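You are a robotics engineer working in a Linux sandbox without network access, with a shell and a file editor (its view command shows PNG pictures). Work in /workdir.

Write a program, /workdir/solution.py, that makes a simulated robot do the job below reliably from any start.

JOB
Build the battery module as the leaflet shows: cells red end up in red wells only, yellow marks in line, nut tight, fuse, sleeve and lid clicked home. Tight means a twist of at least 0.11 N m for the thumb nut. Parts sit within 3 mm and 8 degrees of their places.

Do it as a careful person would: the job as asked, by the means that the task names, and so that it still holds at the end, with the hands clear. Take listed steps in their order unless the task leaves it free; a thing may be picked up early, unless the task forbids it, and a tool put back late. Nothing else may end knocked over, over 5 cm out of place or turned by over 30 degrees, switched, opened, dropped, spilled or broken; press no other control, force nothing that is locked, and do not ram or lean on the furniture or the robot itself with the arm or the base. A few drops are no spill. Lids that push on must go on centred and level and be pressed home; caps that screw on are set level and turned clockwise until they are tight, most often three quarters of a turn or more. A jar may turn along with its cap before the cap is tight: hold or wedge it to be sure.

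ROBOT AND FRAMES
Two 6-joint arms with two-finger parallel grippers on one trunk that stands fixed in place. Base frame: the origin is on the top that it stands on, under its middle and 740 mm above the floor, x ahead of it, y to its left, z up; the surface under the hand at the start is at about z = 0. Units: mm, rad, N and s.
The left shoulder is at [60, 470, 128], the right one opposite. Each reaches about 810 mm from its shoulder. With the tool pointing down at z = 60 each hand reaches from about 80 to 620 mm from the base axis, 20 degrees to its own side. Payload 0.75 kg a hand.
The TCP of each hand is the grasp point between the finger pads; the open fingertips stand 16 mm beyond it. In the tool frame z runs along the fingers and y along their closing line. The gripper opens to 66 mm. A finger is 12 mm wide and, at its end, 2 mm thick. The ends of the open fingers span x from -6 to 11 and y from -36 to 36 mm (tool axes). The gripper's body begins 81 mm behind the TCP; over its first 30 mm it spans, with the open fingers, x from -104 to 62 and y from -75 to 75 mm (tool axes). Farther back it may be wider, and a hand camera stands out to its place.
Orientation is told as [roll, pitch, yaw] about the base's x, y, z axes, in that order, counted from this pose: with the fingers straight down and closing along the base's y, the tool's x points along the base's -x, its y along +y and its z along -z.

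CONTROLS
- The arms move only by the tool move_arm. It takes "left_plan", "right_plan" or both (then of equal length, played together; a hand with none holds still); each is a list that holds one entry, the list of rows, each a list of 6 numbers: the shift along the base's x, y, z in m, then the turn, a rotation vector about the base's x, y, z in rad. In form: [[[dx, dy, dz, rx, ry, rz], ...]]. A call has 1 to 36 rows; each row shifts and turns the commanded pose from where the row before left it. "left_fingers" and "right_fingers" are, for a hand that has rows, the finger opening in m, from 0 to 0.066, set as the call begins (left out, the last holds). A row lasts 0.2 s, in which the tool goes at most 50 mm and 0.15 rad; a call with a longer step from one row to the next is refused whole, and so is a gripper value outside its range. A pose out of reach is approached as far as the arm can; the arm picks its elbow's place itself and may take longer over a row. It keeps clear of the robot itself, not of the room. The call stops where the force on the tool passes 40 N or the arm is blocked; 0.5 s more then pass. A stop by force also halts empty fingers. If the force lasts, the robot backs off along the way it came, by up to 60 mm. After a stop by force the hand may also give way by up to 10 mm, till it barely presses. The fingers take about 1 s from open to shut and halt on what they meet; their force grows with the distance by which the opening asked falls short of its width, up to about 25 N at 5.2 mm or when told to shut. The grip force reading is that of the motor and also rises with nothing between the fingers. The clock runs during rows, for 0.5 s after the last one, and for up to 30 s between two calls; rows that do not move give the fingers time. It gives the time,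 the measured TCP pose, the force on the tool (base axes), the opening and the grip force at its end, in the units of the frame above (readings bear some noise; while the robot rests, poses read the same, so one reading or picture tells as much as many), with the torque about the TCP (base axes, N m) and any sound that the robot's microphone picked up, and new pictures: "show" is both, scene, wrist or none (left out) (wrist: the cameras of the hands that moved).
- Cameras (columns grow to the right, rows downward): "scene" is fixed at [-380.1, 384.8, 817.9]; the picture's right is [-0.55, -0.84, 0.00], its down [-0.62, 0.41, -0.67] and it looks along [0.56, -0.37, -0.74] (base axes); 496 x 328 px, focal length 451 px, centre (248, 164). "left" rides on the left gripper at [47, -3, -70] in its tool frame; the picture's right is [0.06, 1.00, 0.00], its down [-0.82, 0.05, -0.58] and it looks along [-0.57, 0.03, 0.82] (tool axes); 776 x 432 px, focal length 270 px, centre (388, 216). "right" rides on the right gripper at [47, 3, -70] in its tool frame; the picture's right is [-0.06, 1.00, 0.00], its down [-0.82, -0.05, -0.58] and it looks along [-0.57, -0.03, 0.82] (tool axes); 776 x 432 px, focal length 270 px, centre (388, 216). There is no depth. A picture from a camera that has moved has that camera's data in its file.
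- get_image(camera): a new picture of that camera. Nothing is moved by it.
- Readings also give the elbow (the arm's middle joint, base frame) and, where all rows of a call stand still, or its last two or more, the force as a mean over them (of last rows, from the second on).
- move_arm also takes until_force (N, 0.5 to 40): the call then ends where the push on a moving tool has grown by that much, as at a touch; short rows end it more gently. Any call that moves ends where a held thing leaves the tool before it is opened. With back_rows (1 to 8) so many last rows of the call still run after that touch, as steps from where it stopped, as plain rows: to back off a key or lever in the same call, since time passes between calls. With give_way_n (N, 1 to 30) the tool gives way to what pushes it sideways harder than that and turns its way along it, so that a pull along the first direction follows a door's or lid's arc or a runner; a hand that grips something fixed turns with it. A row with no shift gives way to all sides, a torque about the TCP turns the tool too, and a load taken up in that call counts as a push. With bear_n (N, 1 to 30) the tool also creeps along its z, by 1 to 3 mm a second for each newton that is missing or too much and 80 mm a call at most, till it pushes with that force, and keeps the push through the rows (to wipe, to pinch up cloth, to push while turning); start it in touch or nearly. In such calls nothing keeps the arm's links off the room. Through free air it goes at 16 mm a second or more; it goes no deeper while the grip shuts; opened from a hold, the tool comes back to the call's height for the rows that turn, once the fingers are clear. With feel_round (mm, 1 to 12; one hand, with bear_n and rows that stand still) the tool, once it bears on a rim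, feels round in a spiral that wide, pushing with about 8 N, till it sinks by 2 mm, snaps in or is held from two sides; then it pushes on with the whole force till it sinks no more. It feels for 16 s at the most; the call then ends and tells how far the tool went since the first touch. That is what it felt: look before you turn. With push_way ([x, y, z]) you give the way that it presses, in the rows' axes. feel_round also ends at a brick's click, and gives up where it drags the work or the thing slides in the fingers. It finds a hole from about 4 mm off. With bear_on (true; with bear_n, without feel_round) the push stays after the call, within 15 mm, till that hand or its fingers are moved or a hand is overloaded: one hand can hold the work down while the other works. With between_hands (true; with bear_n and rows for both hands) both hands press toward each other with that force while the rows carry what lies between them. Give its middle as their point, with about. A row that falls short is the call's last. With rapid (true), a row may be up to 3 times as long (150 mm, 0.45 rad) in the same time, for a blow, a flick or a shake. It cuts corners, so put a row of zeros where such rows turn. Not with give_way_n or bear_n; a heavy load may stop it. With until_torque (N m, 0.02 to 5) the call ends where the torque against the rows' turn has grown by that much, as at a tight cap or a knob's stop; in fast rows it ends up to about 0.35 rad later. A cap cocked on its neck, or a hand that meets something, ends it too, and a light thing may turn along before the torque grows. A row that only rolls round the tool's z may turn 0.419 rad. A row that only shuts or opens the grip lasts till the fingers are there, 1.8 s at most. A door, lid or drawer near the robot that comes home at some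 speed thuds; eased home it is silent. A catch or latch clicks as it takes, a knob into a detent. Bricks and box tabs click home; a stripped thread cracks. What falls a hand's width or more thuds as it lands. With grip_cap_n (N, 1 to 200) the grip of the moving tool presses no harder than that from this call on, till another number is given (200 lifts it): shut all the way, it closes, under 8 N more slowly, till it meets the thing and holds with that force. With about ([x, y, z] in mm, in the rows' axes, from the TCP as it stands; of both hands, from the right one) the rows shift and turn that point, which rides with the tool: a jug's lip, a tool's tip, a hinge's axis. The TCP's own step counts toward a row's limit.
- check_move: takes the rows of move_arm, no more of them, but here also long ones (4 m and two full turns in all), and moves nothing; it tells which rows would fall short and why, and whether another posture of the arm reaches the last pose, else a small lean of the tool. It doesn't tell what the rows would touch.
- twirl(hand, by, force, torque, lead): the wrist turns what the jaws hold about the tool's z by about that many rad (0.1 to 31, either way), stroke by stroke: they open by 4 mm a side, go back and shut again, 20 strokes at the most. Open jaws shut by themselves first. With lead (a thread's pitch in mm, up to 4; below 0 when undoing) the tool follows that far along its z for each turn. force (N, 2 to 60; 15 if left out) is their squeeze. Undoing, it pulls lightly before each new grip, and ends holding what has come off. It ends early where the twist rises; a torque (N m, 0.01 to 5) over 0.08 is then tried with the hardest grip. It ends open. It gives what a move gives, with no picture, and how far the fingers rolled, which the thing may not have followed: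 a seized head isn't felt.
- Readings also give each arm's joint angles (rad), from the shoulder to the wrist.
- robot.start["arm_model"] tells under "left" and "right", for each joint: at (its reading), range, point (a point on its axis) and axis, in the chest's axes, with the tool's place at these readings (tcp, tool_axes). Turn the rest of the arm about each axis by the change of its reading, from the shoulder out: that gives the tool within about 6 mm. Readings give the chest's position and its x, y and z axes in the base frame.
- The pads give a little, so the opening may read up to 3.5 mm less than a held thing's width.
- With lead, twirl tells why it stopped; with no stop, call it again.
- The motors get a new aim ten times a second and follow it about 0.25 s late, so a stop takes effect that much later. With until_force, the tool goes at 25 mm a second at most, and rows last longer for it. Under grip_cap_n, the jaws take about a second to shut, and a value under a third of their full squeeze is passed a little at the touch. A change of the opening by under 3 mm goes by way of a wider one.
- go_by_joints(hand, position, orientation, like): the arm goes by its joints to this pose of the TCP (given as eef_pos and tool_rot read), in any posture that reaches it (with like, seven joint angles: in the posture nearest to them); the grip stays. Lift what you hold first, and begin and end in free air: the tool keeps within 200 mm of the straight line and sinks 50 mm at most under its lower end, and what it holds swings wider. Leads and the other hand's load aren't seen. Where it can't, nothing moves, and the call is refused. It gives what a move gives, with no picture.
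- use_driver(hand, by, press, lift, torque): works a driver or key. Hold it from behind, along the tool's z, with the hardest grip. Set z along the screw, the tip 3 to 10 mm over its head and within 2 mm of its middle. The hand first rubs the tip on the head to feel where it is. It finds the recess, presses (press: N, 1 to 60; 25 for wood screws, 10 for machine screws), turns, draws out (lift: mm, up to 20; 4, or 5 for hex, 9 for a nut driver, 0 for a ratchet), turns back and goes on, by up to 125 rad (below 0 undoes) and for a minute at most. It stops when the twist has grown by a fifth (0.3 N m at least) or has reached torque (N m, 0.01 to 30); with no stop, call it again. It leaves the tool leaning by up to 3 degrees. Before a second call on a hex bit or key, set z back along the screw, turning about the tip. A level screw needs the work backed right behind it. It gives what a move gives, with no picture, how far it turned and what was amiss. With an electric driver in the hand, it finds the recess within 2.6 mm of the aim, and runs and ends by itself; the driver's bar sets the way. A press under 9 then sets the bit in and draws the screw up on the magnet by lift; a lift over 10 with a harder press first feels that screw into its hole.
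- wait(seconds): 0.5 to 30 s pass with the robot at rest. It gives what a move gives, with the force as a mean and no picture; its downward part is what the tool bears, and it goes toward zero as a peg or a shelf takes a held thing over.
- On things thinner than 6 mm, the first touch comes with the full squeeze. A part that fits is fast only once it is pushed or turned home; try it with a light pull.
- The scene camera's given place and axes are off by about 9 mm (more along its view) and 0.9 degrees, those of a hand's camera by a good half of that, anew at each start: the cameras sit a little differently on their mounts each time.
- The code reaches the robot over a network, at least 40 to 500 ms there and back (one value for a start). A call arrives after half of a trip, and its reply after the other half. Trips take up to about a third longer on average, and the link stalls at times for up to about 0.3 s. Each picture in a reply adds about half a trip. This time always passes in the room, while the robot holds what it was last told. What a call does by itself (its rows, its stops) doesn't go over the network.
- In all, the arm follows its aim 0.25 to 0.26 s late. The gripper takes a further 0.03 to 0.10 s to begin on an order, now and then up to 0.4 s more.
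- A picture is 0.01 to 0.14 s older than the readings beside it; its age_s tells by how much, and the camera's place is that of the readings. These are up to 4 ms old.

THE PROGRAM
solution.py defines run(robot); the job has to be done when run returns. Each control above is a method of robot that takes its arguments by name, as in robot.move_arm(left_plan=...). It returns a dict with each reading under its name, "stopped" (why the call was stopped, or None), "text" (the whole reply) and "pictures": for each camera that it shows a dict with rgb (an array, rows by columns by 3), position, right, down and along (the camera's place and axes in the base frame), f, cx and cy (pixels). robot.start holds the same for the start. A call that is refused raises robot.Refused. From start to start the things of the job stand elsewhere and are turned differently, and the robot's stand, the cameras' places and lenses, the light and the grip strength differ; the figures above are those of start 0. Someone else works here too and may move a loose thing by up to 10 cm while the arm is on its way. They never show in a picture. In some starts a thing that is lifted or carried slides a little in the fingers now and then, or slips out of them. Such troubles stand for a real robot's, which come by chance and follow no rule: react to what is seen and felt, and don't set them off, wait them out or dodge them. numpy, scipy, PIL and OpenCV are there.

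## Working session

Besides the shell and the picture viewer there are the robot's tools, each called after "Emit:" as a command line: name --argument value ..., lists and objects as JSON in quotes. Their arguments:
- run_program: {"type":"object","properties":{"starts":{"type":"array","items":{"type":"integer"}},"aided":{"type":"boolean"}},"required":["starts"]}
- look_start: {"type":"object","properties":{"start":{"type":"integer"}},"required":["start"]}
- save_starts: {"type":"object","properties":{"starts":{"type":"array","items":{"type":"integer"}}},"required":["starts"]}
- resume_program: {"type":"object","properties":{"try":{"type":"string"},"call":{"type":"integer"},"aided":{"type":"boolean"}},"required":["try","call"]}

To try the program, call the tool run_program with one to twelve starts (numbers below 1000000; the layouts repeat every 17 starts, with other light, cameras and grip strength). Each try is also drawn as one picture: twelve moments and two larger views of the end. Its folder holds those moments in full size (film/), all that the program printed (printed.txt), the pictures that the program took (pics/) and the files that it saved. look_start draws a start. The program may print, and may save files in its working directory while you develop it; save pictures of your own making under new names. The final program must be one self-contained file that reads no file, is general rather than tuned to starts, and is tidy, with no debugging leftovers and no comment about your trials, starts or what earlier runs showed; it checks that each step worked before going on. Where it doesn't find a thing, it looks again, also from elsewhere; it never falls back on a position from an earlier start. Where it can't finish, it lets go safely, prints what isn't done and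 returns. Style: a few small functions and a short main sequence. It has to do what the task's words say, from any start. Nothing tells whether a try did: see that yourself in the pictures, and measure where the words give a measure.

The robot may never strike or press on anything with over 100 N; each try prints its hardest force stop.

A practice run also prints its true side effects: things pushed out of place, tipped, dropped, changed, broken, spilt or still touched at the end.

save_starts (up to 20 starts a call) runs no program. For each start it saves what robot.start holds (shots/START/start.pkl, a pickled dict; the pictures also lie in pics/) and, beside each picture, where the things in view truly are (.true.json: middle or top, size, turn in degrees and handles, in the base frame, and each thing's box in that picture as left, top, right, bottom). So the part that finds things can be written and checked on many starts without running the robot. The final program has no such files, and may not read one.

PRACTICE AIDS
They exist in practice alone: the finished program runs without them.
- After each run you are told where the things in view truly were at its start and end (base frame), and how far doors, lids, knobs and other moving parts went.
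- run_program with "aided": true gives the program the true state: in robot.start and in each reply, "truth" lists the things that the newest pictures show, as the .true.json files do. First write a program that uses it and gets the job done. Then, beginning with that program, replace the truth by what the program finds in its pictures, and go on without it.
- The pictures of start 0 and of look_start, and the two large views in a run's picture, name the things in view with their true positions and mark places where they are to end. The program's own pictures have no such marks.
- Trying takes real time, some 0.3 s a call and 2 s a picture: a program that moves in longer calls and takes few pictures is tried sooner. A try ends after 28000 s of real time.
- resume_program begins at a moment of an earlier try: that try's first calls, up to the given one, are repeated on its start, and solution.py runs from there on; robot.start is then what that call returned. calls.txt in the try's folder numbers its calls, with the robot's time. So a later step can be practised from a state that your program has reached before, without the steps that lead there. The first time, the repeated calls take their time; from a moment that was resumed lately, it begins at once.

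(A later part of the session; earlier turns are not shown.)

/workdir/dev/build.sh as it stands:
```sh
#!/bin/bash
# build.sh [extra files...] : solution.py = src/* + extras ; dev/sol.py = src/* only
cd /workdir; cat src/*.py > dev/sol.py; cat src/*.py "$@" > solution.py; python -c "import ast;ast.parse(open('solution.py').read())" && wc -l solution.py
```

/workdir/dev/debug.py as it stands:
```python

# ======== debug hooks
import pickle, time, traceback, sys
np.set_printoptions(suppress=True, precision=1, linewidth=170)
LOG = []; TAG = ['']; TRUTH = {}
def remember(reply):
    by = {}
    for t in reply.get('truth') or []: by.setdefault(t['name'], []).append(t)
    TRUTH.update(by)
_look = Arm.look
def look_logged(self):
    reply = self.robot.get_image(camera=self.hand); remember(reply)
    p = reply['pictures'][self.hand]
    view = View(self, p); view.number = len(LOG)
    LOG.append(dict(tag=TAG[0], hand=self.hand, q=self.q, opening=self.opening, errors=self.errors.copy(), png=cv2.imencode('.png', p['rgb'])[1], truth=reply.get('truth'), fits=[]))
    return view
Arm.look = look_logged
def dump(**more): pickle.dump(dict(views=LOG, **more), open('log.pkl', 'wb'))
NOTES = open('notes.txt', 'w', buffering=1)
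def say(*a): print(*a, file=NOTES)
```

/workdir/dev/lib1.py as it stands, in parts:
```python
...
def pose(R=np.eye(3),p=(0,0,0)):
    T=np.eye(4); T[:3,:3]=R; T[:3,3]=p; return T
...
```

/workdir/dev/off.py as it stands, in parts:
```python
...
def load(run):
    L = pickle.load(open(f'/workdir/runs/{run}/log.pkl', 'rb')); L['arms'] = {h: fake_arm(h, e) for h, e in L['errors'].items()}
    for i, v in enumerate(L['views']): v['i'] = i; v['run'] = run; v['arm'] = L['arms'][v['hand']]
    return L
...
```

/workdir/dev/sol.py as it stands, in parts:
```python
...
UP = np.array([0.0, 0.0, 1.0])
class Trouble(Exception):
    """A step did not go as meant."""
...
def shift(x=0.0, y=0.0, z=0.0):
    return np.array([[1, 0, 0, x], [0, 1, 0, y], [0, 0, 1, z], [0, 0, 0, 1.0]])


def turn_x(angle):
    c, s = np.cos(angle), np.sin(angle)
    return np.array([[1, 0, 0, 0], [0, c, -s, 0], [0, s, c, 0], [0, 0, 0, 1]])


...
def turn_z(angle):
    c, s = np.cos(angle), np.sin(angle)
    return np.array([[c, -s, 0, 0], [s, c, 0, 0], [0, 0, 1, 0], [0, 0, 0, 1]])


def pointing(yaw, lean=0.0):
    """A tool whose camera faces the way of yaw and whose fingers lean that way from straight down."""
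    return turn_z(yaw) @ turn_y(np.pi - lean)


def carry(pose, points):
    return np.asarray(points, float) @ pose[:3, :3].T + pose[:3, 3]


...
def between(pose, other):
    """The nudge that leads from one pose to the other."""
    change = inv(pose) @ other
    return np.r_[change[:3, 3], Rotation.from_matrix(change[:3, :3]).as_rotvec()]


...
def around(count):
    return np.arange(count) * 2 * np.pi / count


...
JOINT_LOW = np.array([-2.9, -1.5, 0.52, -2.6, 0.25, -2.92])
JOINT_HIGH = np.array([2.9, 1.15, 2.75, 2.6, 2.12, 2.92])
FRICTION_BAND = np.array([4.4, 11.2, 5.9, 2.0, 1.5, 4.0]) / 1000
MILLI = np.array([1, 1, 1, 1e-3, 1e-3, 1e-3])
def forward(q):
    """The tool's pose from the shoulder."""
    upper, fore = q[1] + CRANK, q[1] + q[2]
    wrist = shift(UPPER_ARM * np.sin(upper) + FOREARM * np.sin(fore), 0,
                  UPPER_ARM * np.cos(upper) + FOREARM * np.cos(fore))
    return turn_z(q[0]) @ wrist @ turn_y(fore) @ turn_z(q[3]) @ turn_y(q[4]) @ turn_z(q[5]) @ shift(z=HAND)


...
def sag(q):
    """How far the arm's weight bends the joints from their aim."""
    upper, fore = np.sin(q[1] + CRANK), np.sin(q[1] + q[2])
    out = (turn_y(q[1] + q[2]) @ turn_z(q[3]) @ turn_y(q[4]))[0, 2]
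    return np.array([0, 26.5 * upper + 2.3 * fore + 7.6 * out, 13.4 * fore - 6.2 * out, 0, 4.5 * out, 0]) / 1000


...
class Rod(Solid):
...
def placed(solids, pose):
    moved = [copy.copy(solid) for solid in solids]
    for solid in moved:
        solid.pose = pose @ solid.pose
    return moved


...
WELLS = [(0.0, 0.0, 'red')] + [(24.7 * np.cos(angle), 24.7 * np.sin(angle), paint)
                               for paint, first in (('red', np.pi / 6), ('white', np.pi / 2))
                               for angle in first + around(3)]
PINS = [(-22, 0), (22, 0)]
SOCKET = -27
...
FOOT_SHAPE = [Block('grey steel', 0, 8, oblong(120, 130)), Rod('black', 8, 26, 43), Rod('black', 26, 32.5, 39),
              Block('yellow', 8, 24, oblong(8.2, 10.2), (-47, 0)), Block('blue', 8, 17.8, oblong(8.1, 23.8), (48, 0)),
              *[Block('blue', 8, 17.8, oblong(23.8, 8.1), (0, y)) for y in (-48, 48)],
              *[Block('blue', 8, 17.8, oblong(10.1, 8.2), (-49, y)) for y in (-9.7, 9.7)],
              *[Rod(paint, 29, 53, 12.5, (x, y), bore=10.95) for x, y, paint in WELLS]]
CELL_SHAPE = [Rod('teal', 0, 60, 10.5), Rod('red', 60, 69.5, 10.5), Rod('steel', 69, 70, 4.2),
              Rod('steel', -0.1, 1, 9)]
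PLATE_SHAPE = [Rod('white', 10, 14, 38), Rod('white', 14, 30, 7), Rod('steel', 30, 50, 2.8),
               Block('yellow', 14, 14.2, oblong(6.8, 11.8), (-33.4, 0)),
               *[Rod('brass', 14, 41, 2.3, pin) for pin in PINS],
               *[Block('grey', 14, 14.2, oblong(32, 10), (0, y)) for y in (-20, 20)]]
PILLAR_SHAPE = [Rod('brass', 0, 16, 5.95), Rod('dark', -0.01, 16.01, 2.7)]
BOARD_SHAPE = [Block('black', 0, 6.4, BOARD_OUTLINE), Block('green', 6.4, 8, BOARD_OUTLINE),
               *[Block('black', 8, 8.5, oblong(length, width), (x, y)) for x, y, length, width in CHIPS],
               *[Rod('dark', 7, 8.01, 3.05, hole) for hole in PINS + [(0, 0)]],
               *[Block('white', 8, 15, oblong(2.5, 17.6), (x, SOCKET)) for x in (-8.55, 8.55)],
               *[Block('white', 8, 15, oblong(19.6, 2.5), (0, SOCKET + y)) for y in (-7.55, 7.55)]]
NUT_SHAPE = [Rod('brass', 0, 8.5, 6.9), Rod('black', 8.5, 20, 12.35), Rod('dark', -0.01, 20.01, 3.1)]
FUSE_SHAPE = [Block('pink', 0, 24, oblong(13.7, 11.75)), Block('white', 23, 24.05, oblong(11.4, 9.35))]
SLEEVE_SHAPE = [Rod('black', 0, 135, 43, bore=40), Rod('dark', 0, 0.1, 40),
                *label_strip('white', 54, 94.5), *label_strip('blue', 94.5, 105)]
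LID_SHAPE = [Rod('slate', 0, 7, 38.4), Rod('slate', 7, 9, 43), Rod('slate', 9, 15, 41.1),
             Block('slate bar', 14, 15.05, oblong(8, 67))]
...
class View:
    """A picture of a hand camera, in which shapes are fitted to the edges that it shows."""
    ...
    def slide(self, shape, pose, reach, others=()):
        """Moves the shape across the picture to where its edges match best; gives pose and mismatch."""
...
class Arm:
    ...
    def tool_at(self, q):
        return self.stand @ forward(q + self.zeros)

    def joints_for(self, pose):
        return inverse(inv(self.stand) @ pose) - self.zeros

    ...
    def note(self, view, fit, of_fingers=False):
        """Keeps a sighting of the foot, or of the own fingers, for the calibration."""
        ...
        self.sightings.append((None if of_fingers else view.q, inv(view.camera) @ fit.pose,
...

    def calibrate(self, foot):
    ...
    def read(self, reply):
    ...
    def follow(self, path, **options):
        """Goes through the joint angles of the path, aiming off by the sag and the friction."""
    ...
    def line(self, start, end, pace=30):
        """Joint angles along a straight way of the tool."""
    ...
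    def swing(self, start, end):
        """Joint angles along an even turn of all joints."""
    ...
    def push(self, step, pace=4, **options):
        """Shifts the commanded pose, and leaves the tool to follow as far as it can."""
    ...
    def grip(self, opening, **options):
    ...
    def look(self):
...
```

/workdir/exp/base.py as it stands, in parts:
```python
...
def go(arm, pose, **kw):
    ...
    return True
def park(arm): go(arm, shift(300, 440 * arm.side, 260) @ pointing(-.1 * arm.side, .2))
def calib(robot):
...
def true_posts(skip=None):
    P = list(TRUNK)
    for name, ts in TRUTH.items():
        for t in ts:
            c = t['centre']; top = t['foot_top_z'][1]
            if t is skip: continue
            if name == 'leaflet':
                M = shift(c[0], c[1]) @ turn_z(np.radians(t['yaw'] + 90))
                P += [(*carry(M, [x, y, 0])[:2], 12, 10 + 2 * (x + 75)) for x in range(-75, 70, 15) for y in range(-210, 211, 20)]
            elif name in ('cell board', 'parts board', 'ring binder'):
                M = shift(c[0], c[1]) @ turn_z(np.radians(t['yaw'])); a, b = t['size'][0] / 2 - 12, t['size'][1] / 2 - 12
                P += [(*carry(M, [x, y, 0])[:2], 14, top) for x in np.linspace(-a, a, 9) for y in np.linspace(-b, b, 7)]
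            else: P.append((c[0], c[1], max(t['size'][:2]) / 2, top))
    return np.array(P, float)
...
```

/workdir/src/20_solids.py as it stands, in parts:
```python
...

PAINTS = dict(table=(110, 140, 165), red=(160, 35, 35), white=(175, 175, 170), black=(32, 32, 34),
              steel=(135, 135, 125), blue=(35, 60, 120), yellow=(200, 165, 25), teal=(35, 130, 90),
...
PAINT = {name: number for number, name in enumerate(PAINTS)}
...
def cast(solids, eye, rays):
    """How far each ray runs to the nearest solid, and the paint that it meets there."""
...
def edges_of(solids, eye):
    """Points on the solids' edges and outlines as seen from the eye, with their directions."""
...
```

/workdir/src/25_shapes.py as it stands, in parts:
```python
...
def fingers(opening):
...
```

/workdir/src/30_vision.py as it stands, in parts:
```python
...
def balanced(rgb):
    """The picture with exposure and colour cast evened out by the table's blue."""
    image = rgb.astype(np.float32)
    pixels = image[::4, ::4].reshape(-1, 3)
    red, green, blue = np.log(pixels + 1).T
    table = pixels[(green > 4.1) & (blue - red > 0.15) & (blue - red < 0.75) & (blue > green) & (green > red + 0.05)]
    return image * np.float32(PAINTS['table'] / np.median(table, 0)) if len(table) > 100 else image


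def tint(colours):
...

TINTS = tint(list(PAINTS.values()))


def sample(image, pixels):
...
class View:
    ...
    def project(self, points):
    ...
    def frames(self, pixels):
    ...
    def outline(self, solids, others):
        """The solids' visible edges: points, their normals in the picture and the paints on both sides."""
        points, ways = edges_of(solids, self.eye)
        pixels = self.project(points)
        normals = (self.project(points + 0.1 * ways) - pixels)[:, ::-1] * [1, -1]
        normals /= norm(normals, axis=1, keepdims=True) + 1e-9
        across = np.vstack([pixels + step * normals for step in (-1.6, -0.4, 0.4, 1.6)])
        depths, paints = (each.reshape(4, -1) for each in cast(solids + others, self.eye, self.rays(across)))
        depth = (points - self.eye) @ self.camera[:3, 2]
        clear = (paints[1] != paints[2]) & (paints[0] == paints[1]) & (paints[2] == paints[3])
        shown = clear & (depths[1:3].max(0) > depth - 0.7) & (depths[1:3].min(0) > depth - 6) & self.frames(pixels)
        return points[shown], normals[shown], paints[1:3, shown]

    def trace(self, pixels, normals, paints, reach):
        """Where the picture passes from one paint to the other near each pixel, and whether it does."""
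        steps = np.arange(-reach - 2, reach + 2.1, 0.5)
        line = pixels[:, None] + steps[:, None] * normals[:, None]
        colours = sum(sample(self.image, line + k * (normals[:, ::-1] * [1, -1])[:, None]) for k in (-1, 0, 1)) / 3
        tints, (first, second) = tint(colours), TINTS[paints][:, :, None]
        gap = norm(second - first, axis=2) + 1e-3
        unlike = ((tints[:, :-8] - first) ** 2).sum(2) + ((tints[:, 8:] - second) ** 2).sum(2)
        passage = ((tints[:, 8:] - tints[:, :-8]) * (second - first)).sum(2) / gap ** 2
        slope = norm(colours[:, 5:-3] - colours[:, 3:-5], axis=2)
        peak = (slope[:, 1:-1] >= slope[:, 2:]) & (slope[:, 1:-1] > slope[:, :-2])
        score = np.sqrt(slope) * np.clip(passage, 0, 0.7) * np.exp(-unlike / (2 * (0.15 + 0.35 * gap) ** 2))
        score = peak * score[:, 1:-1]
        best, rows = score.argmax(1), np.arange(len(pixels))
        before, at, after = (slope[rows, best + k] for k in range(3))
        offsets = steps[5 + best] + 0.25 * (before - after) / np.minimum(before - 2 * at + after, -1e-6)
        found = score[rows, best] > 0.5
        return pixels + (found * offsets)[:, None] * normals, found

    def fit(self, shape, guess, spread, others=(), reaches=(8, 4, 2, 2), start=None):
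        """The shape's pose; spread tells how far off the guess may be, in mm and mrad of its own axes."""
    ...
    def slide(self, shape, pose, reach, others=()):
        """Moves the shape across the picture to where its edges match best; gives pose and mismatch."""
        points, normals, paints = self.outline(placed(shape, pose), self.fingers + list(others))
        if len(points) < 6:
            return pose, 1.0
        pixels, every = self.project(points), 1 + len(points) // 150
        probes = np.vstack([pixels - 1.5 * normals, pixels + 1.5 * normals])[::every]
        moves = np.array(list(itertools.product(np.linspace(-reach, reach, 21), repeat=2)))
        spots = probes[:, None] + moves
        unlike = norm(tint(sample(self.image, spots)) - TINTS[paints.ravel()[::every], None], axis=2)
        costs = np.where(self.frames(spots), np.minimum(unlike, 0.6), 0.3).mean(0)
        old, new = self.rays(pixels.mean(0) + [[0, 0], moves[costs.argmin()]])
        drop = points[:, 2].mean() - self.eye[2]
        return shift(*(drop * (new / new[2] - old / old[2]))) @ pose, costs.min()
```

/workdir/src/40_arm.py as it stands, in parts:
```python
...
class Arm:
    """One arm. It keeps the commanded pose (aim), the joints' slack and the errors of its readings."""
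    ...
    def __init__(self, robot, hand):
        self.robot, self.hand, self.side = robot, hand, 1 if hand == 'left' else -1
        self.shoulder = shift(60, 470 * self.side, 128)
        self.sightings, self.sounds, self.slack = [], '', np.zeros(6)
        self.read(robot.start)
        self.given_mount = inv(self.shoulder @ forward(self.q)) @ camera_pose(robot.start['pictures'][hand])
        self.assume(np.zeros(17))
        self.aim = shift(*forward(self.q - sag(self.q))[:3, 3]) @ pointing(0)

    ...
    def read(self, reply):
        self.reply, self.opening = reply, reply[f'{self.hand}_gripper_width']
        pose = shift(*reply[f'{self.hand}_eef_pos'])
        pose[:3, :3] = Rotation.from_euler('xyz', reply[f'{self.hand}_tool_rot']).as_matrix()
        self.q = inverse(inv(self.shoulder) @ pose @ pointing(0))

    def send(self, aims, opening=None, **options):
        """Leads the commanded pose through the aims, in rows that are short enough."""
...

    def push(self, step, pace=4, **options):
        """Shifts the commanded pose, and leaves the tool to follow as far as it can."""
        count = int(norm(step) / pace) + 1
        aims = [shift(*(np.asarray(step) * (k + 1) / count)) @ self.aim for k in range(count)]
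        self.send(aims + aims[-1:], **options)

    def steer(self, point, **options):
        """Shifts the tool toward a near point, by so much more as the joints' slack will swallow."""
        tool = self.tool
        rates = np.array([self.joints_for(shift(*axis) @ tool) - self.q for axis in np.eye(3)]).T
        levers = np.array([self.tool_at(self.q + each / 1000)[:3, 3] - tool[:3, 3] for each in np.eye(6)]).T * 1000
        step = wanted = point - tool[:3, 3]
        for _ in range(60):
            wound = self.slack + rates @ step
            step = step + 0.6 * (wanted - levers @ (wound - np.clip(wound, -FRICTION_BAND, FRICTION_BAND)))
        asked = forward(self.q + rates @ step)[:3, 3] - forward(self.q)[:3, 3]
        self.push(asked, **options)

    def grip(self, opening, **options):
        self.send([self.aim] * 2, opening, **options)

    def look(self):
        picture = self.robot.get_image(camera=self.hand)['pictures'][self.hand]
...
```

```bash
cd /workdir; python - <<'E'
p='src/20_solids.py'; s=open(p).read()
a=s.index('PAINTS ='); b=s.index('PAINT =')
s=s[:a]+'''# each paint in the shade and in full light; the table's also stands for any background
PAINTS = dict(table=((55, 70, 78), (130, 162, 188)), red=((60, 8, 7), (175, 55, 52)),
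              white=((70, 74, 72), (225, 230, 226)), black=((11, 12, 14), (46, 51, 54)),
              steel=((75, 79, 78), (175, 180, 178)), grey=((58, 66, 70), (140, 148, 148)),
              blue=((19, 32, 57), (46, 88, 160)), yellow=((96, 86, 20), (215, 192, 45)),
              teal=((16, 53, 43), (46, 138, 110)), green=((22, 62, 34), (47, 126, 68)),
              brass=((48, 50, 27), (150, 126, 62)), pink=((72, 44, 61), (185, 116, 152)),
              slate=((9, 11, 16), (54, 62, 75)), bar=((60, 69, 86), (90, 101, 125)),
              dark=((0, 0, 0), (16, 16, 12)), finger=((14, 16, 18), (55, 58, 58)))
'''+s[b:]
open(p,'w').write(s)
p='src/30_vision.py'; s=open(p).read()
s=s.replace("np.float32(PAINTS['table'] / np.median(table, 0))","np.float32((110, 140, 165) / np.median(table, 0))")
s=s.replace('''TINTS = tint(list(PAINTS.values()))
''','''SHADE, LIGHT = tint(list(zip(*PAINTS.values())))
LEEWAY = 0.09 + 0.09 * norm(LIGHT[:, :2], axis=1)


def likeness(tints, paints):
    """How well tints go with paints, from 0 to 1."""
    off, span = tints - SHADE[paints], (LIGHT - SHADE)[paints]
    lit = np.clip((off * span).sum(-1) / (span ** 2).sum(-1), 0, 1)
    return np.exp(-0.5 * ((off - lit[..., None] * span) ** 2).sum(-1) / LEEWAY[paints] ** 2)


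def edge_likeness(sides, paints):
    """How well the tints on the two sides of places go with the edge between two paints."""
    paints = paints[:, :, None]
    own, other = likeness(sides, paints), likeness(sides, paints[::-1])
    own = np.where(paints == 0, np.maximum(own, 0.7 * (1 - other)), own)
    first, second = (SHADE + LIGHT)[paints] / 2
    passage = ((sides[1] - sides[0]) * (second - first)).sum(-1) / (((second - first) ** 2).sum(-1) + 1e-3)
    return np.sqrt(own[0] * own[1]) * np.where(paints.min(0) == 0, 1, np.clip(3 * passage, 0, 1))
''')
a=s.index("        tints, (first, second) = tint(colours)"); b=s.index("        best, rows =")
s=s[:a]+'''        tints = tint(colours)
        alike = edge_likeness(np.array([tints[:, :-8], tints[:, 8:]]), paints)
        slope = norm(np.sqrt(colours[:, 5:-3]) - np.sqrt(colours[:, 3:-5]), axis=2)
        peak = (slope[:, 1:-1] >= slope[:, 2:]) & (slope[:, 1:-1] > slope[:, :-2])
        score = peak * (np.sqrt(slope) * alike * (slope > 0.35))[:, 1:-1]
'''+s[b:]
s=s.replace("found = score[rows, best] > 0.5","found = score[rows, best] > 0.15")
a=s.index("        pixels, every ="); b=s.index("        old, new =")
s=s[:a]+'''        some = np.linspace(0, len(points) - 1, min(len(points), 100)).astype(int)
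        pixels, moves = self.project(points[some]), np.array(list(itertools.product(np.linspace(-reach, reach, 21), repeat=2)))
        spots, aside = pixels[:, None] + moves, max(1.5, reach / 12) * normals[some, None]
        sides = tint([sample(self.image, spots - aside), sample(self.image, spots + aside)])
        scores = np.where(self.frames(spots), edge_likeness(sides, paints[:, some]), 0.2).mean(0)
'''+s[b:]
s=s.replace("moves[costs.argmin()]","moves[scores.argmax()]").replace("@ pose, costs.min()","@ pose, scores.max()").replace("return pose, 1.0","return pose, 0.0").replace("gives pose and mismatch","gives the pose and its score")
s=s.replace("""(paints[2] == paints[3])
""","""(paints[2] == paints[3])
        clear &= (paints != PAINT['finger']).all(0) | (not others)
""")
open(p,'w').write(s)
E
cat > src/45_ways.py <<'E'

# ---------------------------------------------------------------- keeping clear

MAP_CORNER, MAP_STEP, MAP_SIZE = np.array([-250, -800]), 2, np.array([520, 800])
MARGINS = np.array([1, 4, 9, 18])
HAND_BODY = np.array([(x, y, -76) for x in (-25, 0, 25) for y in np.linspace(-78, 78, 11)]
                     + [(x, y, -73) for x in (45, 64) for y in (-10, 10)]
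                     + [(x, y, z) for x, z in ((-45, -88), (-65, -86), (-90, -86), (-112, -108)) for y in (-25, 0, 25)]
                     + [(x, y, z) for x in (-35, 35) for y in (-35, 35) for z in (-150, -190, -230)])
FINGER_LEVELS = np.array([0, 5, 10, 16, 24, 34, 46, 60, 74])
HAND_MARGINS = np.r_[[2] * len(HAND_BODY), np.tile(FINGER_LEVELS > 30, 12)]
TIP = 14.0


def hand_points(opening):
    """Points on the outside of the hand, in the tool's frame."""
    up = FINGER_LEVELS
    return np.vstack([HAND_BODY] + [np.c_[across, finger * (opening / 2 + thick), TIP - up]
                                    for across in (-2 - 0.36 * up, 4 + 0 * up, 9.5 + 0.24 * up)
                                    for finger in (-1, 1) for thick in (0.1 * up, 2 + 0.48 * up)])


def map_cells(points):
    return tuple(np.clip(np.rint((points[:, :2] - MAP_CORNER) / MAP_STEP), 0, MAP_SIZE - 1).astype(int).T)


def stamp(heights, solids):
    """Raises the height map to the top of the solids."""
    corners = edges_of(solids, 1e5 * UP)[0]
    low, high = corners.min(0) // MAP_STEP * MAP_STEP, corners.max(0) + MAP_STEP
    spots = np.mgrid[low[0]:high[0]:MAP_STEP, low[1]:high[1]:MAP_STEP, 0:1].reshape(3, -1).T
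    np.maximum.at(heights, map_cells(spots), 1e5 * (1 - cast(solids, 1e5 * UP, spots - 1e5 * UP)[0]))


class Room:
    """The heights of all that stands on the table, grown by each of the margins."""

    def __init__(self, heights):
        discs = [cv2.getStructuringElement(cv2.MORPH_ELLIPSE, (int(margin // MAP_STEP * 2 + 1),) * 2)
                 for margin in MARGINS]
        self.heights = np.array([cv2.dilate(heights, disc) + 0.7 * margin for disc, margin in zip(discs, MARGINS)])

    def overlap(self, points, margins):
        """By how much the points would have to rise to be clear."""
        return (self.heights[(margins, *map_cells(points))] - points[:, 2]).max()

    def route(self, arm, goal, body):
        """Joint angles that lead up, across and down to the goal, no higher than it takes to pass."""
        ends, options = (arm.tool, goal), []
        for pull, rise in itertools.product((0, 0.15, 0.3), range(0, 260, 15)):
            level = min(end[2, 3] for end in ends) + rise
            tops = [shift(*(pull * (arm.stand - end)[:2, 3]), max(0, level - end[2, 3])) @ end for end in ends]
            up, down = (np.clip(arm.line(end, top), JOINT_LOW, JOINT_HIGH) for end, top in zip(ends, tops))
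            across = arm.swing(up[-1], down[-1])
            probes = np.linspace(up[-1], down[-1], 2 * len(across) + 1)
            overlap = max(self.overlap(carry(arm.tool_at(q), body), 3) for q in probes)
            options.append((overlap, [*up, *across, *down[-2::-1], arm.joints_for(goal)]))
            if overlap < 0:
                break
        return min(options, key=lambda option: option[0])[1]

E
cat > exp/e3.py <<'E'
def run(robot):
    try:
        arms, foot = calib(robot); arm = arms[0]
        view = arm.look(); view.fingers = []; f = view.fit(fingers(arm.opening), view.tool, np.array([3, 3, 5, 10, 10, 30]), reaches=(16, 8, 4, 2)); say('fingers', f.share, between(view.tool, f.pose) / MILLI)
        arm.note(view, f, True); arm.calibrate(foot); arm.grip(12)
        for lean in (0, .4, .8, 1.2, -.5):
            spot = np.array([330, 470, 0]); T = shift(*spot) @ pointing(0, lean) @ shift(z=-14); T = shift(z=14) @ T
            go(arm, shift(z=50) @ T); arm.follow(arm.line(arm.tool, T, 10)); E = []
            for k in range(8): arm.push([0, 0, -3]); E.append((carry(arm.tool, [0, 0, 14])[2], arm.reply['left_wrist_force'][2]))
            say(lean, np.array(E).T); arm.push([0, 0, 60], 20)
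    except Exception: traceback.print_exc(file=sys.stdout)
    dump(errors={a.hand: a.errors for a in arms}, truth=TRUTH)
E
sed -i 's/\bFOOT\b/FOOT_SHAPE/g' exp/base.py; dev/build.sh dev/debug.py exp/base.py exp/e3.py
```

```text
693 solution.py
```

Emit:
run_program --starts '[13]' --aided true

```text
start 13: the program ran to its end; ended at 88 s after 63 calls; force stops 1, the hardest at 48 N; side effects: none; picture: runs/010_start13/film.png
truly, at the start (base frame, mm): battery cell middle [163.0, 184.0, 35.0], turned -26.0 degrees; battery cell middle [255.0, 244.0, 43.0], turned -91.0 degrees; battery cell middle [308.0, 293.0, 43.0], turned -91.0 degrees; battery cell middle [255.0, 194.0, 43.0], turned -91.0 degrees; battery cell middle [307.0, 194.0, 43.0], turned -91.0 degrees; battery cell middle [181.0, 83.0, 35.0], turned 172.0 degrees; battery cell middle [307.0, 243.0, 43.0], turned -91.0 degrees; link plate middle [374.0, 47.0, 25.0], turned -163.0 degrees; control board middle [112.0, -37.0, 8.0], turned 156.0 degrees; thumb nut middle [145.0, -151.0, 10.0], turned 55.0 degrees; pink fuse middle [244.0, -167.0, 12.0], turned -170.0 degrees; module sleeve middle [343.0, -171.0, 68.0], turned -108.0 degrees; module lid middle [445.0, -338.0, 8.0], turned -12.0 degrees; module foot middle [231.0, 0.0, 31.0], turned -90.0 degrees; cell board middle [281.0, 219.0, 11.0], turned -91.0 degrees; leaflet middle [556.0, 60.0, 133.0], turned -85.0 degrees
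truly, at the end (base frame, mm): battery cell middle [163.0, 184.0, 35.0], turned -26.0 degrees; battery cell middle [255.0, 244.0, 43.0], turned -91.0 degrees; battery cell middle [308.0, 293.0, 43.0], turned -91.0 degrees; battery cell middle [255.0, 194.0, 43.0], turned -91.0 degrees; battery cell middle [307.0, 194.0, 43.0], turned -91.0 degrees; battery cell middle [181.0, 83.0, 35.0], turned 172.0 degrees; battery cell middle [307.0, 243.0, 43.0], turned -91.0 degrees; link plate middle [374.0, 47.0, 25.0], turned -163.0 degrees; contact pillar middle [460.0, -213.0, 8.0], turned -75.0 degrees; control board middle [112.0, -37.0, 8.0], turned 156.0 degrees; module sleeve middle [343.0, -171.0, 68.0], turned -108.0 degrees; module lid middle [445.0, -338.0, 8.0], turned -12.0 degrees; cell board middle [281.0, 219.0, 11.0], turned -91.0 degrees; parts board middle [210.0, -295.0, 8.0], turned -90.0 degrees; ring binder middle [610.0, -600.0, 159.0], turned -88.0 degrees; pencil middle [643.0, -444.0, 89.0], turned -29.0 degrees
Traceback (most recent call last):
  File "solution.py", line 690, in run
    for k in range(8): arm.push([0, 0, -3]); E.append((carry(arm.tool, [0, 0, 14])[2], arm.reply['left_wrist_force'][2]))
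                       ~~~~~~~~^^^^^^^^^^^^
  File "solution.py", line 529, in push
    self.send(aims + aims[-1:], **options)
    ~~~~~~~~~^^^^^^^^^^^^^^^^^^^^^^^^^^^^^
  File "solution.py", line 499, in send
    raise Trouble(self.reply['stopped'] or short[0])
<run_path>.Trouble: stopped in row 2 (left hand): the force on the tool passed its limit at 48 N (the readings are from after the stop); the commanded pose is now the measured one
```

```bash
cd /workdir; cat runs/010_start13/notes.txt
```

```text
left 0 0.75 293 [  8.9   3.7   0.3  14.7 -34.4 -25. ] 218.0
left 1 0.68 230 [-1.  -1.2 -1.3  0.1 -2.7 -3.8] 147.0
left 2 0.84 311 [-7.2 -2.1 -3.  -2.2  8.3 -3.3] 165.0
left 3 0.84 333 [-0.5  0.6  0.1  0.9 -4.2  0.8] 193.0
left 4 0.78 309 [ 0.2 -0.4  0.2 -3.  -5.1 -2.2] 207.0
left 5 0.79 310 [-0.3 -0.4 -0.1 -5.1 -1.9  2.1] 194.0
left 6 0.74 233 [-0.3 -0.  -0.4  3.1 -3.3  2.3] 165.0
left 7 0.68 252 [ 4.3 -6.3 -3.1 -8.8 -4.   3.3] 182.0
[ -0.4   5.    2.9  -2.8  -3.2  -3.2  12.8   7.3   4.5 -34.4   2.9 -10.   -2.9   2.1  -1.1  -9.7  -3.1]
right 0 0.84 316 [ 14.9 -12.4   0.5 -42.2 -23.5  14.5] 215.0
right 1 0.81 274 [-0.5 -3.8  2.1  1.6  3.  -1.3] 147.0
right 2 0.8 255 [-2.3  2.4  1.7 -3.5 -2.7 -0.3] 171.0
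right 3 0.77 301 [ 0.9 -0.2  0.6 -3.3  1.5  0.8] 200.0
right 4 0.73 280 [-0.4 -0.6  0.1  1.1  1.1 -1.8] 211.0
right 5 0.8 337 [-0.9  0.2  0.3  4.1  0.6 -1.1] 199.0
right 6 0.86 316 [ 0.1  0.1  0.  -2.9 -0.4 -1.3] 172.0
right 7 0.84 313 [ 1.7  2.5 -0.4  7.9 -0.8 -1.1] 192.0
[  2.4  -5.1   3.5  -3.4   2.4   1.2 -10.2   4.8 -11.   22.8 -15.2   2.2 -10.8  -1.   -2.7   8.    7.7]
fingers 0.9672131147540983 [ 0.1  0.2  0.7  3.1 -0.6  1.7]
0 [[10.5  7.4  4.2  0.6 -1.5 -1.9 -2.  -2.2]
 [ 4.9  3.8  3.8  3.7  3.  15.3 26.9 35.7]]
```

```bash
cd /workdir; python - <<'E'
p='src/40_arm.py'; s=open(p).read()
a=s.index("    def push("); b=s.index("    def grip(")
s=s[:a]+'''    def push(self, step, pace=4, **options):
        """Shifts the commanded pose, and leaves the tool to follow as far as it can."""
        step = (forward(self.joints_for(shift(*step) @ self.tool)) - forward(self.q))[:3, 3]
        count = int(norm(step) / pace) + 1
        aims = [shift(*(step * (k + 1) / count)) @ self.aim for k in range(count)]
        self.send(aims + aims[-1:], **options)

    def steer(self, wanted, **options):
        """Shifts the tool a little, aiming so much farther as the joints' slack will swallow."""
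        tool, step = self.tool, np.array(wanted, float)
        rates = np.array([self.joints_for(shift(*axis) @ tool) - self.q for axis in np.eye(3)]).T
        levers = np.array([self.tool_at(self.q + each / 1000)[:3, 3] - tool[:3, 3] for each in np.eye(6)]).T * 1000
        for _ in range(60):
            wound = self.slack + rates @ step
            step += 0.6 * (wanted - levers @ (wound - np.clip(wound, -FRICTION_BAND, FRICTION_BAND)))
        self.push(step, **options)

    def anchor(self):
        """Reckons the commanded pose afresh from where the tool hangs in free air."""
        self.aim = forward(self.q - sag(self.q) + 0.8 * self.slack)

'''+s[b:]
s=s.replace("""        self.reply, self.opening = reply, reply[f'{self.hand}_gripper_width']
""","""        self.reply, self.opening = reply, reply[f'{self.hand}_gripper_width']
        self.upthrust = reply[f'{self.hand}_wrist_force'][2]
        self.clicks += 'click' in reply['text']
""").replace("self.sightings, self.sounds, self.slack = [], '', np.zeros(6)","self.sightings, self.clicks, self.slack = [], 0, np.zeros(6)")
open(p,'w').write(s)
p='src/45_ways.py'; s=open(p).read()
s=s.replace("TIP = 14.0","TIP = 16.0").replace("(-2 - 0.36 * up, 4 + 0 * up, 9.5 + 0.24 * up)","(-5 - 0.3 * up, 1 + 0 * up, 8 + 0.25 * up)").replace("(0.1 * up, 2 + 0.48 * up)","(0 * up, np.maximum(2, 0.5 + 0.48 * up))")
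open(p,'w').write(s)
E
cat > src/50_parts.py <<'E'

# ---------------------------------------------------------------- the parts and the leaflet's steps

Grip = collections.namedtuple('Grip', 'pose width opening')
Kind = collections.namedtuple('Kind', 'name shape turns grips')
Step = collections.namedtuple('Step', 'kind host place entry force')


class Part:
    def __init__(self, kind, pose):
        self.kind, self.pose = kind, pose

    @property
    def solids(self):
        return placed(self.kind.shape, self.pose)


def overturned(height):
    return shift(z=height) @ turn_x(np.pi)


def turns(count, height=None):
    """The poses in which a part is the same as before: turned and, with its height given, overturned."""
    return [turn_z(angle) @ end for angle in around(count) for end in ends(height)]


def ends(height):
    return [np.eye(4)] + ([overturned(height)] if height else [])


def grips(point, depth, width, spare, yaws, leans, height=None):
    """Holds on a point of a part, with the fingertips so deep beyond it; yaws and leans in degrees."""
    return [Grip(end @ shift(*point) @ pointing(*np.radians(angles)) @ shift(z=depth - TIP), width, width + spare)
            for angles in itertools.product(yaws, leans) for end in ends(height)]


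ANY_YAW, SMALL_LEANS = range(0, 360, 15), (-30, -15, 0, 15, 30, 45)
FOOT = Kind('foot', FOOT_SHAPE, turns(1), [])
CELL = Kind('cell', CELL_SHAPE, turns(24), grips((0, 0, 62), 8, 21, 16, ANY_YAW, SMALL_LEANS, 70))
PLATE = Kind('link plate', PLATE_SHAPE, turns(1), grips((0, 0, 25), 7, 14, 14, (-30, 0, 30, 150, 180, 210), SMALL_LEANS))
PILLAR = Kind('pillar', PILLAR_SHAPE, turns(24, 16), grips((0, 0, 11), 6, 12, 14, ANY_YAW, SMALL_LEANS, 16))
BOARD = Kind('control board', BOARD_SHAPE, turns(1), grips((0, 0, 5), 3, 55, 11, (0, 180), (0,)))
NUT = Kind('thumb nut', NUT_SHAPE, turns(24), grips((0, 0, 14), 4, 25, 14, ANY_YAW, (0,)))
FUSE = Kind('fuse', FUSE_SHAPE, turns(2), grips((0, 0, 19), 7, 12, 16, (0, 180), SMALL_LEANS)
            + grips((0, 0, 19), 7, 14, 14, (90, 270), SMALL_LEANS))
SLEEVE = Kind('sleeve', SLEEVE_SHAPE, turns(1),
              [grip._replace(pose=turn @ grip.pose) for turn in turns(24)
               for grip in grips((0, 41.5, 125), 10, 3, 16, (0, 180), SMALL_LEANS)])
LID = Kind('lid', LID_SHAPE, turns(2), grips((0, 0, 11), 5, 8, 14, (90, 270), (-15, 0, 15, 30)))

STEPS = [*[Step(CELL, FOOT, shift(x, y, 29) @ (np.eye(4) if paint == 'red' else overturned(70)), 24, 0)
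           for x, y, paint in WELLS],
         Step(PLATE, FOOT, shift(z=89), 10, 0),
         *[Step(PILLAR, PLATE, shift(*pin, 14), 27, 0) for pin in PINS],
         Step(BOARD, PLATE, shift(z=30), 20, 0),
         Step(NUT, BOARD, shift(z=8), 12, 0),
         Step(FUSE, BOARD, shift(0, SOCKET, 8), 7, 20),
         Step(SLEEVE, FOOT, shift(z=26), 126, 25),
         Step(LID, SLEEVE, shift(z=128), 7, 25)]

E
cat > src/55_bench.py <<'E'

# ---------------------------------------------------------------- what is known of the bench

def own_body():
    """The robot's post and the bases of its arms."""
    post = [Rod('black', 0, 110, 48), Rod('black', 0, 250, 34), Rod('black', 0, 600, 34, (-40, 0))]
    return post + [Rod('black', 0, top, radius, (60, y)) for y in (-470, 470) for top, radius in ((12, 100), (150, 62))]


class Bench:
    def __init__(self, robot):
        self.arms = [Arm(robot, 'left'), Arm(robot, 'right')]
        self.loose, self.built = [], []
        self.fixed = np.zeros(MAP_SIZE, np.float32)
        stamp(self.fixed, own_body())

    def room(self, without=None):
        heights = self.fixed.copy()
        for part in self.loose + self.built:
            if part is not without:
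                stamp(heights, part.solids)
        return Room(heights)

    def near(self, part, distance=130):
        """The solids of the other parts that may hide this one or stand behind it."""
        return [solid for other in self.loose + self.built for solid in other.solids
                if other is not part and norm((other.pose - part.pose)[:2, 3]) < distance]

    def host(self, step):
        return next(part for part in self.built if part.kind is step.host)

E
cat > src/70_plan.py <<'E'

# ---------------------------------------------------------------- choosing a hold

Plan = collections.namedtuple('Plan', 'cost arm grip goal')


def strain(arm, pose, rise):
    """A cost for the arm's posture at the pose and above it; endless where it cannot get there."""
    if pose[2, 2] > -0.2 or abs(pose[2, 1]) > 0.55:
        return np.inf
    low, high = arm.joints_for(pose), arm.joints_for(shift(z=rise) @ pose)
    spare = np.min([low - JOINT_LOW, high - JOINT_LOW, JOINT_HIGH - low, JOINT_HIGH - high], axis=0)
    if spare.min() < 0:
        return np.inf
    return 6 * np.maximum(0.35 - spare, 0).sum() + 0.7 * abs(low[3]) + 0.15 * abs(low[5]) + 5 * (1 + pose[2, 2])


def crowding(room, pose, opening, drop=0.0):
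    """A cost for how near the hand comes to other things; endless where it would touch them."""
    points = carry(pose, hand_points(opening))
    overlap = room.overlap(points, HAND_MARGINS)
    if overlap > drop:
        return np.inf
    close = room.overlap(points + max(overlap, 0) * UP, HAND_MARGINS + 1)
    return max(overlap, 0) / 4 + np.clip(close, 0, 12) / 4


def remembered(function):
    """The function of a pose, worked out once for each pose."""
    known = {}

    def lookup(pose):
        key = np.rint(pose * 500 + 0.123).astype(int).tobytes()
        if key not in known:
            known[key] = function(pose)
        return known[key]

    return lookup


def effort(arm, room, opening, rise, drop=0.0):
    """The function that gives the whole cost of having the tool at a pose."""
    def cost(pose):
        posture = strain(arm, pose, rise)
        return posture + crowding(room, pose, opening, drop) if posture < np.inf else posture

    return remembered(cost)


def best_transfer(arms, room, kind, start, goal, rise):
    """The easiest way to bring a part from start to goal in one hold."""
    best = Plan(np.inf, None, None, None)
    for arm, (width, opening) in itertools.product(arms, {grip[1:] for grip in kind.grips}):
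        taking = effort(arm, room, opening, 45)
        leaving = effort(arm, room, width + 6, rise, 20 * (kind is CELL))
        for grip in kind.grips:
            cost = taking(start @ grip.pose) if grip[1:] == (width, opening) else np.inf
            for turn in kind.turns if cost < best.cost else ():
                total = cost + 1.5 * leaving(goal @ turn @ grip.pose)
                if total < best.cost:
                    best = Plan(total, arm, grip, goal @ turn)
    return best

E
cat > src/80_handling.py <<'E'

# ---------------------------------------------------------------- handling

ON_TABLE = np.array([6, 6, 1.5, 20, 20, 200])
IN_HAND = np.array([2, 2, 2, 60, 60, 100])
IN_MODULE = np.array([1.5, 1.5, 1, 6, 6, 20])


def travel(bench, arm, goal, load=None, **options):
    """Brings the tool to the goal, clear of all things; load is the part in the hand."""
    body = hand_points(max(arm.opening, options.get('opening', 0)))
    if load:
        body = np.vstack([body, carry(arm.held, edges_of(load.kind.shape, 1e3 * UP)[0][::4])])
    arm.follow(bench.room(load).route(arm, goal, body), **options)


def park(bench, arm):
    home = shift(300, 450 * arm.side, 250) @ pointing(0, 0.3)
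    if norm((arm.tool - home)[:3, 3]) > 40:
        travel(bench, arm, home)


def settle(arm, point, within=0.6, tries=4):
    """Steers the tool to a point close by."""
    for _ in range(tries):
        miss = point - arm.tool[:3, 3]
        if norm(miss * [1, 1, 0.5]) < within:
            break
        arm.steer(miss)


def sight(bench, view, part, spread, reach=0):
    """Corrects the part's pose by a picture, and tells which share of its edges the picture shows."""
    others, start = bench.near(part), part.pose
    if reach:
        start = view.slide(part.kind.shape, start, reach, others)[0]
    fit = view.fit(part.kind.shape, part.pose, spread, others, start=start)
    if fit.share > 0.3:
        part.pose = fit.pose
    return fit.share


def sight_load(bench, arm, part):
    view = arm.look()
    part.pose = view.tool @ arm.held
    sight(bench, view, part, IN_HAND)
    arm.held = inv(view.tool) @ part.pose
    return view


def pick(bench, part, plan):
    arm, grip = plan.arm, plan.grip
    park(bench, bench.arms[arm is bench.arms[0]])
    travel(bench, arm, shift(z=45) @ part.pose @ grip.pose, opening=max(grip.opening, 50))
    sight(bench, arm.look(), part, ON_TABLE, 30)
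    arm.follow(arm.line(arm.tool, shift(z=20) @ part.pose @ grip.pose, 10), opening=grip.opening)
    sight(bench, arm.look(), part, ON_TABLE / 2)
    hold = part.pose @ grip.pose
    arm.steer((hold - arm.tool)[:3, 3] + 4 * UP)
    settle(arm, hold[:3, 3], 0.9)
    arm.grip(0)
    arm.held = inv(arm.tool) @ part.pose
    if abs(arm.opening + 1.5 - grip.width) > 4:
        raise Trouble(f'the {part.kind.name} is not in the fingers')
    arm.steer(25 * UP)
    sight_load(bench, arm, part)


def line_up(bench, arm, part, step, place):
    """Brings the held part just above the mouth of its place; gives the tool's pose for the seated part."""
    host = bench.host(step)
    travel(bench, arm, shift(z=step.entry + 22) @ host.pose @ place @ inv(arm.held), part)
    for height in (10, 4):
        sight(bench, sight_load(bench, arm, part), host, IN_MODULE)
        seated = host.pose @ place @ inv(arm.held)
        above = shift(z=step.entry + height) @ seated
        if height > 5:
            arm.anchor()
            arm.follow(arm.line(arm.tool, above, 5))
    seated = shift(*(host.pose @ place - arm.tool @ arm.held)[:3] @ lowest_point(step)) @ arm.tool
    arm.steer((seated - arm.tool)[:3, 3] + (step.entry + 5) * UP)
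    settle(arm, seated[:3, 3] + (step.entry + 2) * UP, 0.45, 6)
    return seated


def lowest_point(step):
    return np.array([0, 0, 70 * (step.place[2, 2] < 0), 1])


def lower(arm, level, force, pace=2.5):
    """Goes down till the tool is at the level or is borne with the force; gives what is left."""
    while arm.tool[2, 3] > level + 0.5 and arm.upthrust < force + 4:
        arm.push(-min(pace, arm.tool[2, 3] - level + 0.5) * UP)
    return arm.tool[2, 3] - level

E
cat >> dev/debug.py <<'E'
_send = Arm.send; _fit = View.fit; _read = Arm.read; CALLS = [0]
def short(T): return np.r_[T[:3, 3], np.degrees(Rotation.from_matrix(T[:3, :3]).as_euler('xyz'))]
def caller(skip=('send_logged', 'send', 'push', 'follow', 'read_logged', 'steer', 'fit_logged', 'sight')):
    f = sys._getframe(1)
    while f.f_code.co_name in skip: f = f.f_back
    return f.f_code.co_name
def read_logged(self, reply):
    _read(self, reply); h = self.hand
    extra = {k: v for k, v in reply.items() if not k.startswith(('left_', 'right_', 'chest', 'left joints', 'right joints')) and k not in ('clock', 'text', 'pictures', 'truth') and v}
    say(f"  {CALLS[0]} {h[0]} {caller():10}", short(self.tool @ pointing(0)), 'F', np.array(reply[h + '_wrist_force']), 'w', self.opening, extra or '')
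def fit_logged(self, shape, guess, spread, others=(), reaches=(8, 4, 2, 2), start=None):
    f = _fit(self, shape, guess, spread, others, reaches, start); name = next((k[:-6] for k, v in globals().items() if v is shape), 'other')
    if caller() not in QUIET:
        LOG[self.number]['fits'].append((name, guess, f.pose, f.share))
        say(f"    v{self.number} fit {name} {f.share:.2f} n{f.count}", short(f.pose), 'd', between(guess, f.pose) / MILLI)
    return f
QUIET = set()
Arm.read = read_logged; View.fit = fit_logged
class Counted:
    def __init__(self, robot): self._r = robot
    def __getattr__(self, k):
        v = getattr(self._r, k)
        if k in ('start', 'Refused'): return v
        def call(**kw): CALLS[0] += 1; return v(**kw)
        return call
E
cat > exp/aid.py <<'E'

KINDS = {'battery cell': CELL, 'link plate': PLATE, 'contact pillar': PILLAR, 'control board': BOARD, 'thumb nut': NUT, 'pink fuse': FUSE, 'module sleeve': SLEEVE, 'module lid': LID}
SEEN = {}
def remember(reply):
    for t in reply.get('truth') or []: SEEN[t['name'], tuple(t['centre'])] = t; TRUTH[t['name']] = [u for k, u in SEEN.items() if k[0] == t['name']]
def tpose(t):
    X = shift(*t['centre'][:2], t['foot_top_z'][0]) @ turn_z(np.radians(t['yaw'] + 90))
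    return X @ overturned(70) if t['tilt'] > 170 else X
def aided_bench(robot):
    bench = Bench(robot); bench.arms, foot = calib(robot); bench.built = [Part(FOOT, foot)]
    for arm in bench.arms:
        for yaw in (1.6, 1.0, .3, -.4)[:3 + (arm.side < 0)]:
            TAG[0] = 'survey'; go(arm, arm.shoulder @ turn_z(-arm.side * yaw) @ shift(370, 0, 130) @ pointing(0, .55)); view = arm.look()
            f = view.fit(FOOT_SHAPE, foot, np.array([20, 20, 20, 100, 100, 100]))
            if f.share > .55 and f.count > 120: arm.note(view, f)
        view.fingers = []; arm.note(view, view.fit(fingers(arm.opening), view.tool, np.array([3, 3, 5, 10, 10, 30]), reaches=(16, 8, 4, 2)), True); arm.calibrate(foot)
    bench.loose = [Part(KINDS[n], tpose(t)) for n in KINDS for t in TRUTH.get(n, [])]
    for n in KINDS: TRUTH.pop(n, 0)
    TRUTH.pop('module foot')
    for x, y, r, top in true_posts(): stamp(bench.fixed, [Rod('black', 0, top if top != 16 else 8, r, (x, y))])
    return bench
def save(bench, name):
    pickle.dump(dict(calls=CALLS[0], fixed=bench.fixed, arms=[{k: v for k, v in a.__dict__.items() if k not in ('robot', 'reply')} for a in bench.arms], loose=[(p.kind.name, p.pose) for p in bench.loose], built=[(p.kind.name, p.pose) for p in bench.built]), open(f'state_{name}.pkl', 'wb'))
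E
sed -i 's/^def park(arm)/def park0(arm)/; s/park(arm)/park0(arm)/g; s/P = list(TRUNK)/P = []/' exp/base.py
cat > exp/e4.py <<'E'
def run(robot):
    robot = Counted(robot)
    try:
        bench = aided_bench(robot)
        for n, step in enumerate(STEPS[:11]):
            TAG[0] = f'{n}'; say('== step', n, step.kind.name); save(bench, n); host = bench.host(step); t = time.time()
            cands = [p for p in bench.loose if p.kind is step.kind and p.pose[2, 2] * step.place[2, 2] > 0]
            part = min(cands, key=lambda p: norm((p.pose - host.pose)[:2, 3]))
            plan = best_transfer(bench.arms, bench.room(part), step.kind, part.pose, host.pose @ step.place, step.entry + 22)
            say('plan', plan.cost, time.time() - t)
            if plan.arm is None: continue
            arm = plan.arm; place = inv(host.pose) @ plan.goal
            pick(bench, part, plan)
            seated = line_up(bench, arm, part, step, place); arm.look()
            drop = max(0, bench.room(part).overlap(carry(seated, hand_points(plan.grip.width + 6)), HAND_MARGINS))
            say('seated', seated[:3, 3], 'drop', drop, 'left', lower(arm, seated[2, 3] + (drop or -12), 5))
            arm.grip(plan.grip.width + 6); arm.steer(25 * UP); arm.push(25 * UP, 15, opening=66)
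            bench.loose.remove(part); bench.built.append(part); part.pose = host.pose @ place
            sight(bench, arm.look(), part, np.array([1, 1, 4, 20, 20, 50]))
            say('truth', [(t['name'], t['centre'], t['yaw'], t['tilt'], t['foot_top_z']) for t in LOG[-1]['truth'] if KINDS.get(t['name']) is step.kind and norm(np.array(t['centre'][:2]) - part.pose[:2, 3]) < 12])
    except Exception: traceback.print_exc(file=sys.stdout)
    dump(errors={a.hand: a.errors for a in bench.arms}, truth=TRUTH)
E
dev/build.sh dev/debug.py exp/base.py exp/aid.py exp/e4.py
```

```text
1005 solution.py
```

Emit:
run_program --starts '[0]' --aided true

```text
start 0: the program crashed; ended at 0 s after 0 calls; force stops 0; side effects: none; picture: runs/011_start0/film.png
truly, at the start (base frame, mm): battery cell middle [82.0, 242.0, 35.0], turned -32.0 degrees; battery cell middle [245.0, 208.0, 43.0], turned -58.0 degrees; battery cell middle [263.0, 278.0, 43.0], turned -58.0 degrees; battery cell middle [272.0, 166.0, 43.0], turned -58.0 degrees; battery cell middle [316.0, 193.0, 43.0], turned -58.0 degrees; battery cell middle [105.0, 27.0, 35.0], turned -120.0 degrees; battery cell middle [289.0, 236.0, 43.0], turned -58.0 degrees; link plate middle [76.0, -181.0, 25.0], turned 12.0 degrees; contact pillar middle [181.0, -215.0, 8.0], turned 57.0 degrees; contact pillar middle [343.0, 54.0, 8.0], turned 147.0 degrees; control board middle [304.0, -422.0, 8.0], turned -164.0 degrees; pink fuse middle [443.0, -184.0, 12.0], turned -112.0 degrees; module sleeve middle [329.0, -214.0, 68.0], turned -82.0 degrees; module lid middle [388.0, -405.0, 8.0], turned 49.0 degrees; module foot middle [231.0, -50.0, 31.0], turned -90.0 degrees; cell board middle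 [281.0, 201.0, 11.0], turned -58.0 degrees
truly, at the end (base frame, mm): battery cell middle [82.0, 242.0, 35.0], turned -32.0 degrees; battery cell middle [245.0, 208.0, 43.0], turned -58.0 degrees; battery cell middle [263.0, 278.0, 43.0], turned -58.0 degrees; battery cell middle [272.0, 166.0, 43.0], turned -58.0 degrees; battery cell middle [316.0, 193.0, 43.0], turned -58.0 degrees; battery cell middle [105.0, 27.0, 35.0], turned -120.0 degrees; battery cell middle [289.0, 236.0, 43.0], turned -58.0 degrees; link plate middle [76.0, -181.0, 25.0], turned 12.0 degrees; contact pillar middle [181.0, -215.0, 8.0], turned 57.0 degrees; contact pillar middle [343.0, 54.0, 8.0], turned 147.0 degrees; control board middle [304.0, -422.0, 8.0], turned -164.0 degrees; pink fuse middle [443.0, -184.0, 12.0], turned -112.0 degrees; module sleeve middle [329.0, -214.0, 68.0], turned -82.0 degrees; module lid middle [388.0, -405.0, 8.0], turned 49.0 degrees; module foot middle [231.0, -50.0, 31.0], turned -90.0 degrees; cell board middle [281.0, 201.0, 11.0], turned -58.0 degrees
Traceback (most recent call last):
  File "solution.py", line 987, in run
    bench = aided_bench(robot)
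  File "solution.py", line 970, in aided_bench
    bench = Bench(robot); bench.arms, foot = calib(robot); bench.built = [Part(FOOT, foot)]
  File "solution.py", line 688, in __init__
    self.arms = [Arm(robot, 'left'), Arm(robot, 'right')]
                 ~~~^^^^^^^^^^^^^^^
  File "solution.py", line 440, in __init__
    self.read(robot.start)
    ~~~~~~~~~^^^^^^^^^^^^^
  File "solution.py", line 895, in read_logged
    say(f"  {CALLS[0]} {h[0]} {caller():10}", short(self.tool @ pointing(0)), 'F', np.array(reply[h + '_wrist_force']), 'w', self.opening, extra or '')
                                                    ^^^^^^^^^
  File "solution.py", line 458, in tool
    return self.tool_at(self.q)
           ~~~~~~~~~~~~^^^^^^^^
  File "solution.py", line 451, in tool_at
    return self.stand @ forward(q + self.zeros)
           ^^^^^^^^^^
AttributeError: 'Arm' object has no attribute 'stand'. Did you mean: 'hand'?
Traceback (most recent call last):
  File "solution.py", line 1005, in run
    dump(errors={a.hand: a.errors for a in bench.arms}, truth=TRUTH)
                                           ^^^^^
UnboundLocalError: cannot access local variable 'bench' where it is not associated with a value
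```

```bash
cd /workdir; sed -n '/== step 0/,/== step 1 /p' runs/011_start0/notes.txt | tr -s ' ' | cut -c1-200; grep '^==\|^plan\|^seated\|^truth\|{' runs/011_start0/notes.txt | tr -s ' ' | cut -c1-260
```

```text
(no output)
```

```bash
cd /workdir; sed -i "s/    _read(self, reply); h = self.hand/    _read(self, reply); h = self.hand\n    if not hasattr(self, 'stand'): return/" dev/debug.py; dev/build.sh dev/debug.py exp/base.py exp/aid.py exp/e4.py
```

```text
1006 solution.py
```

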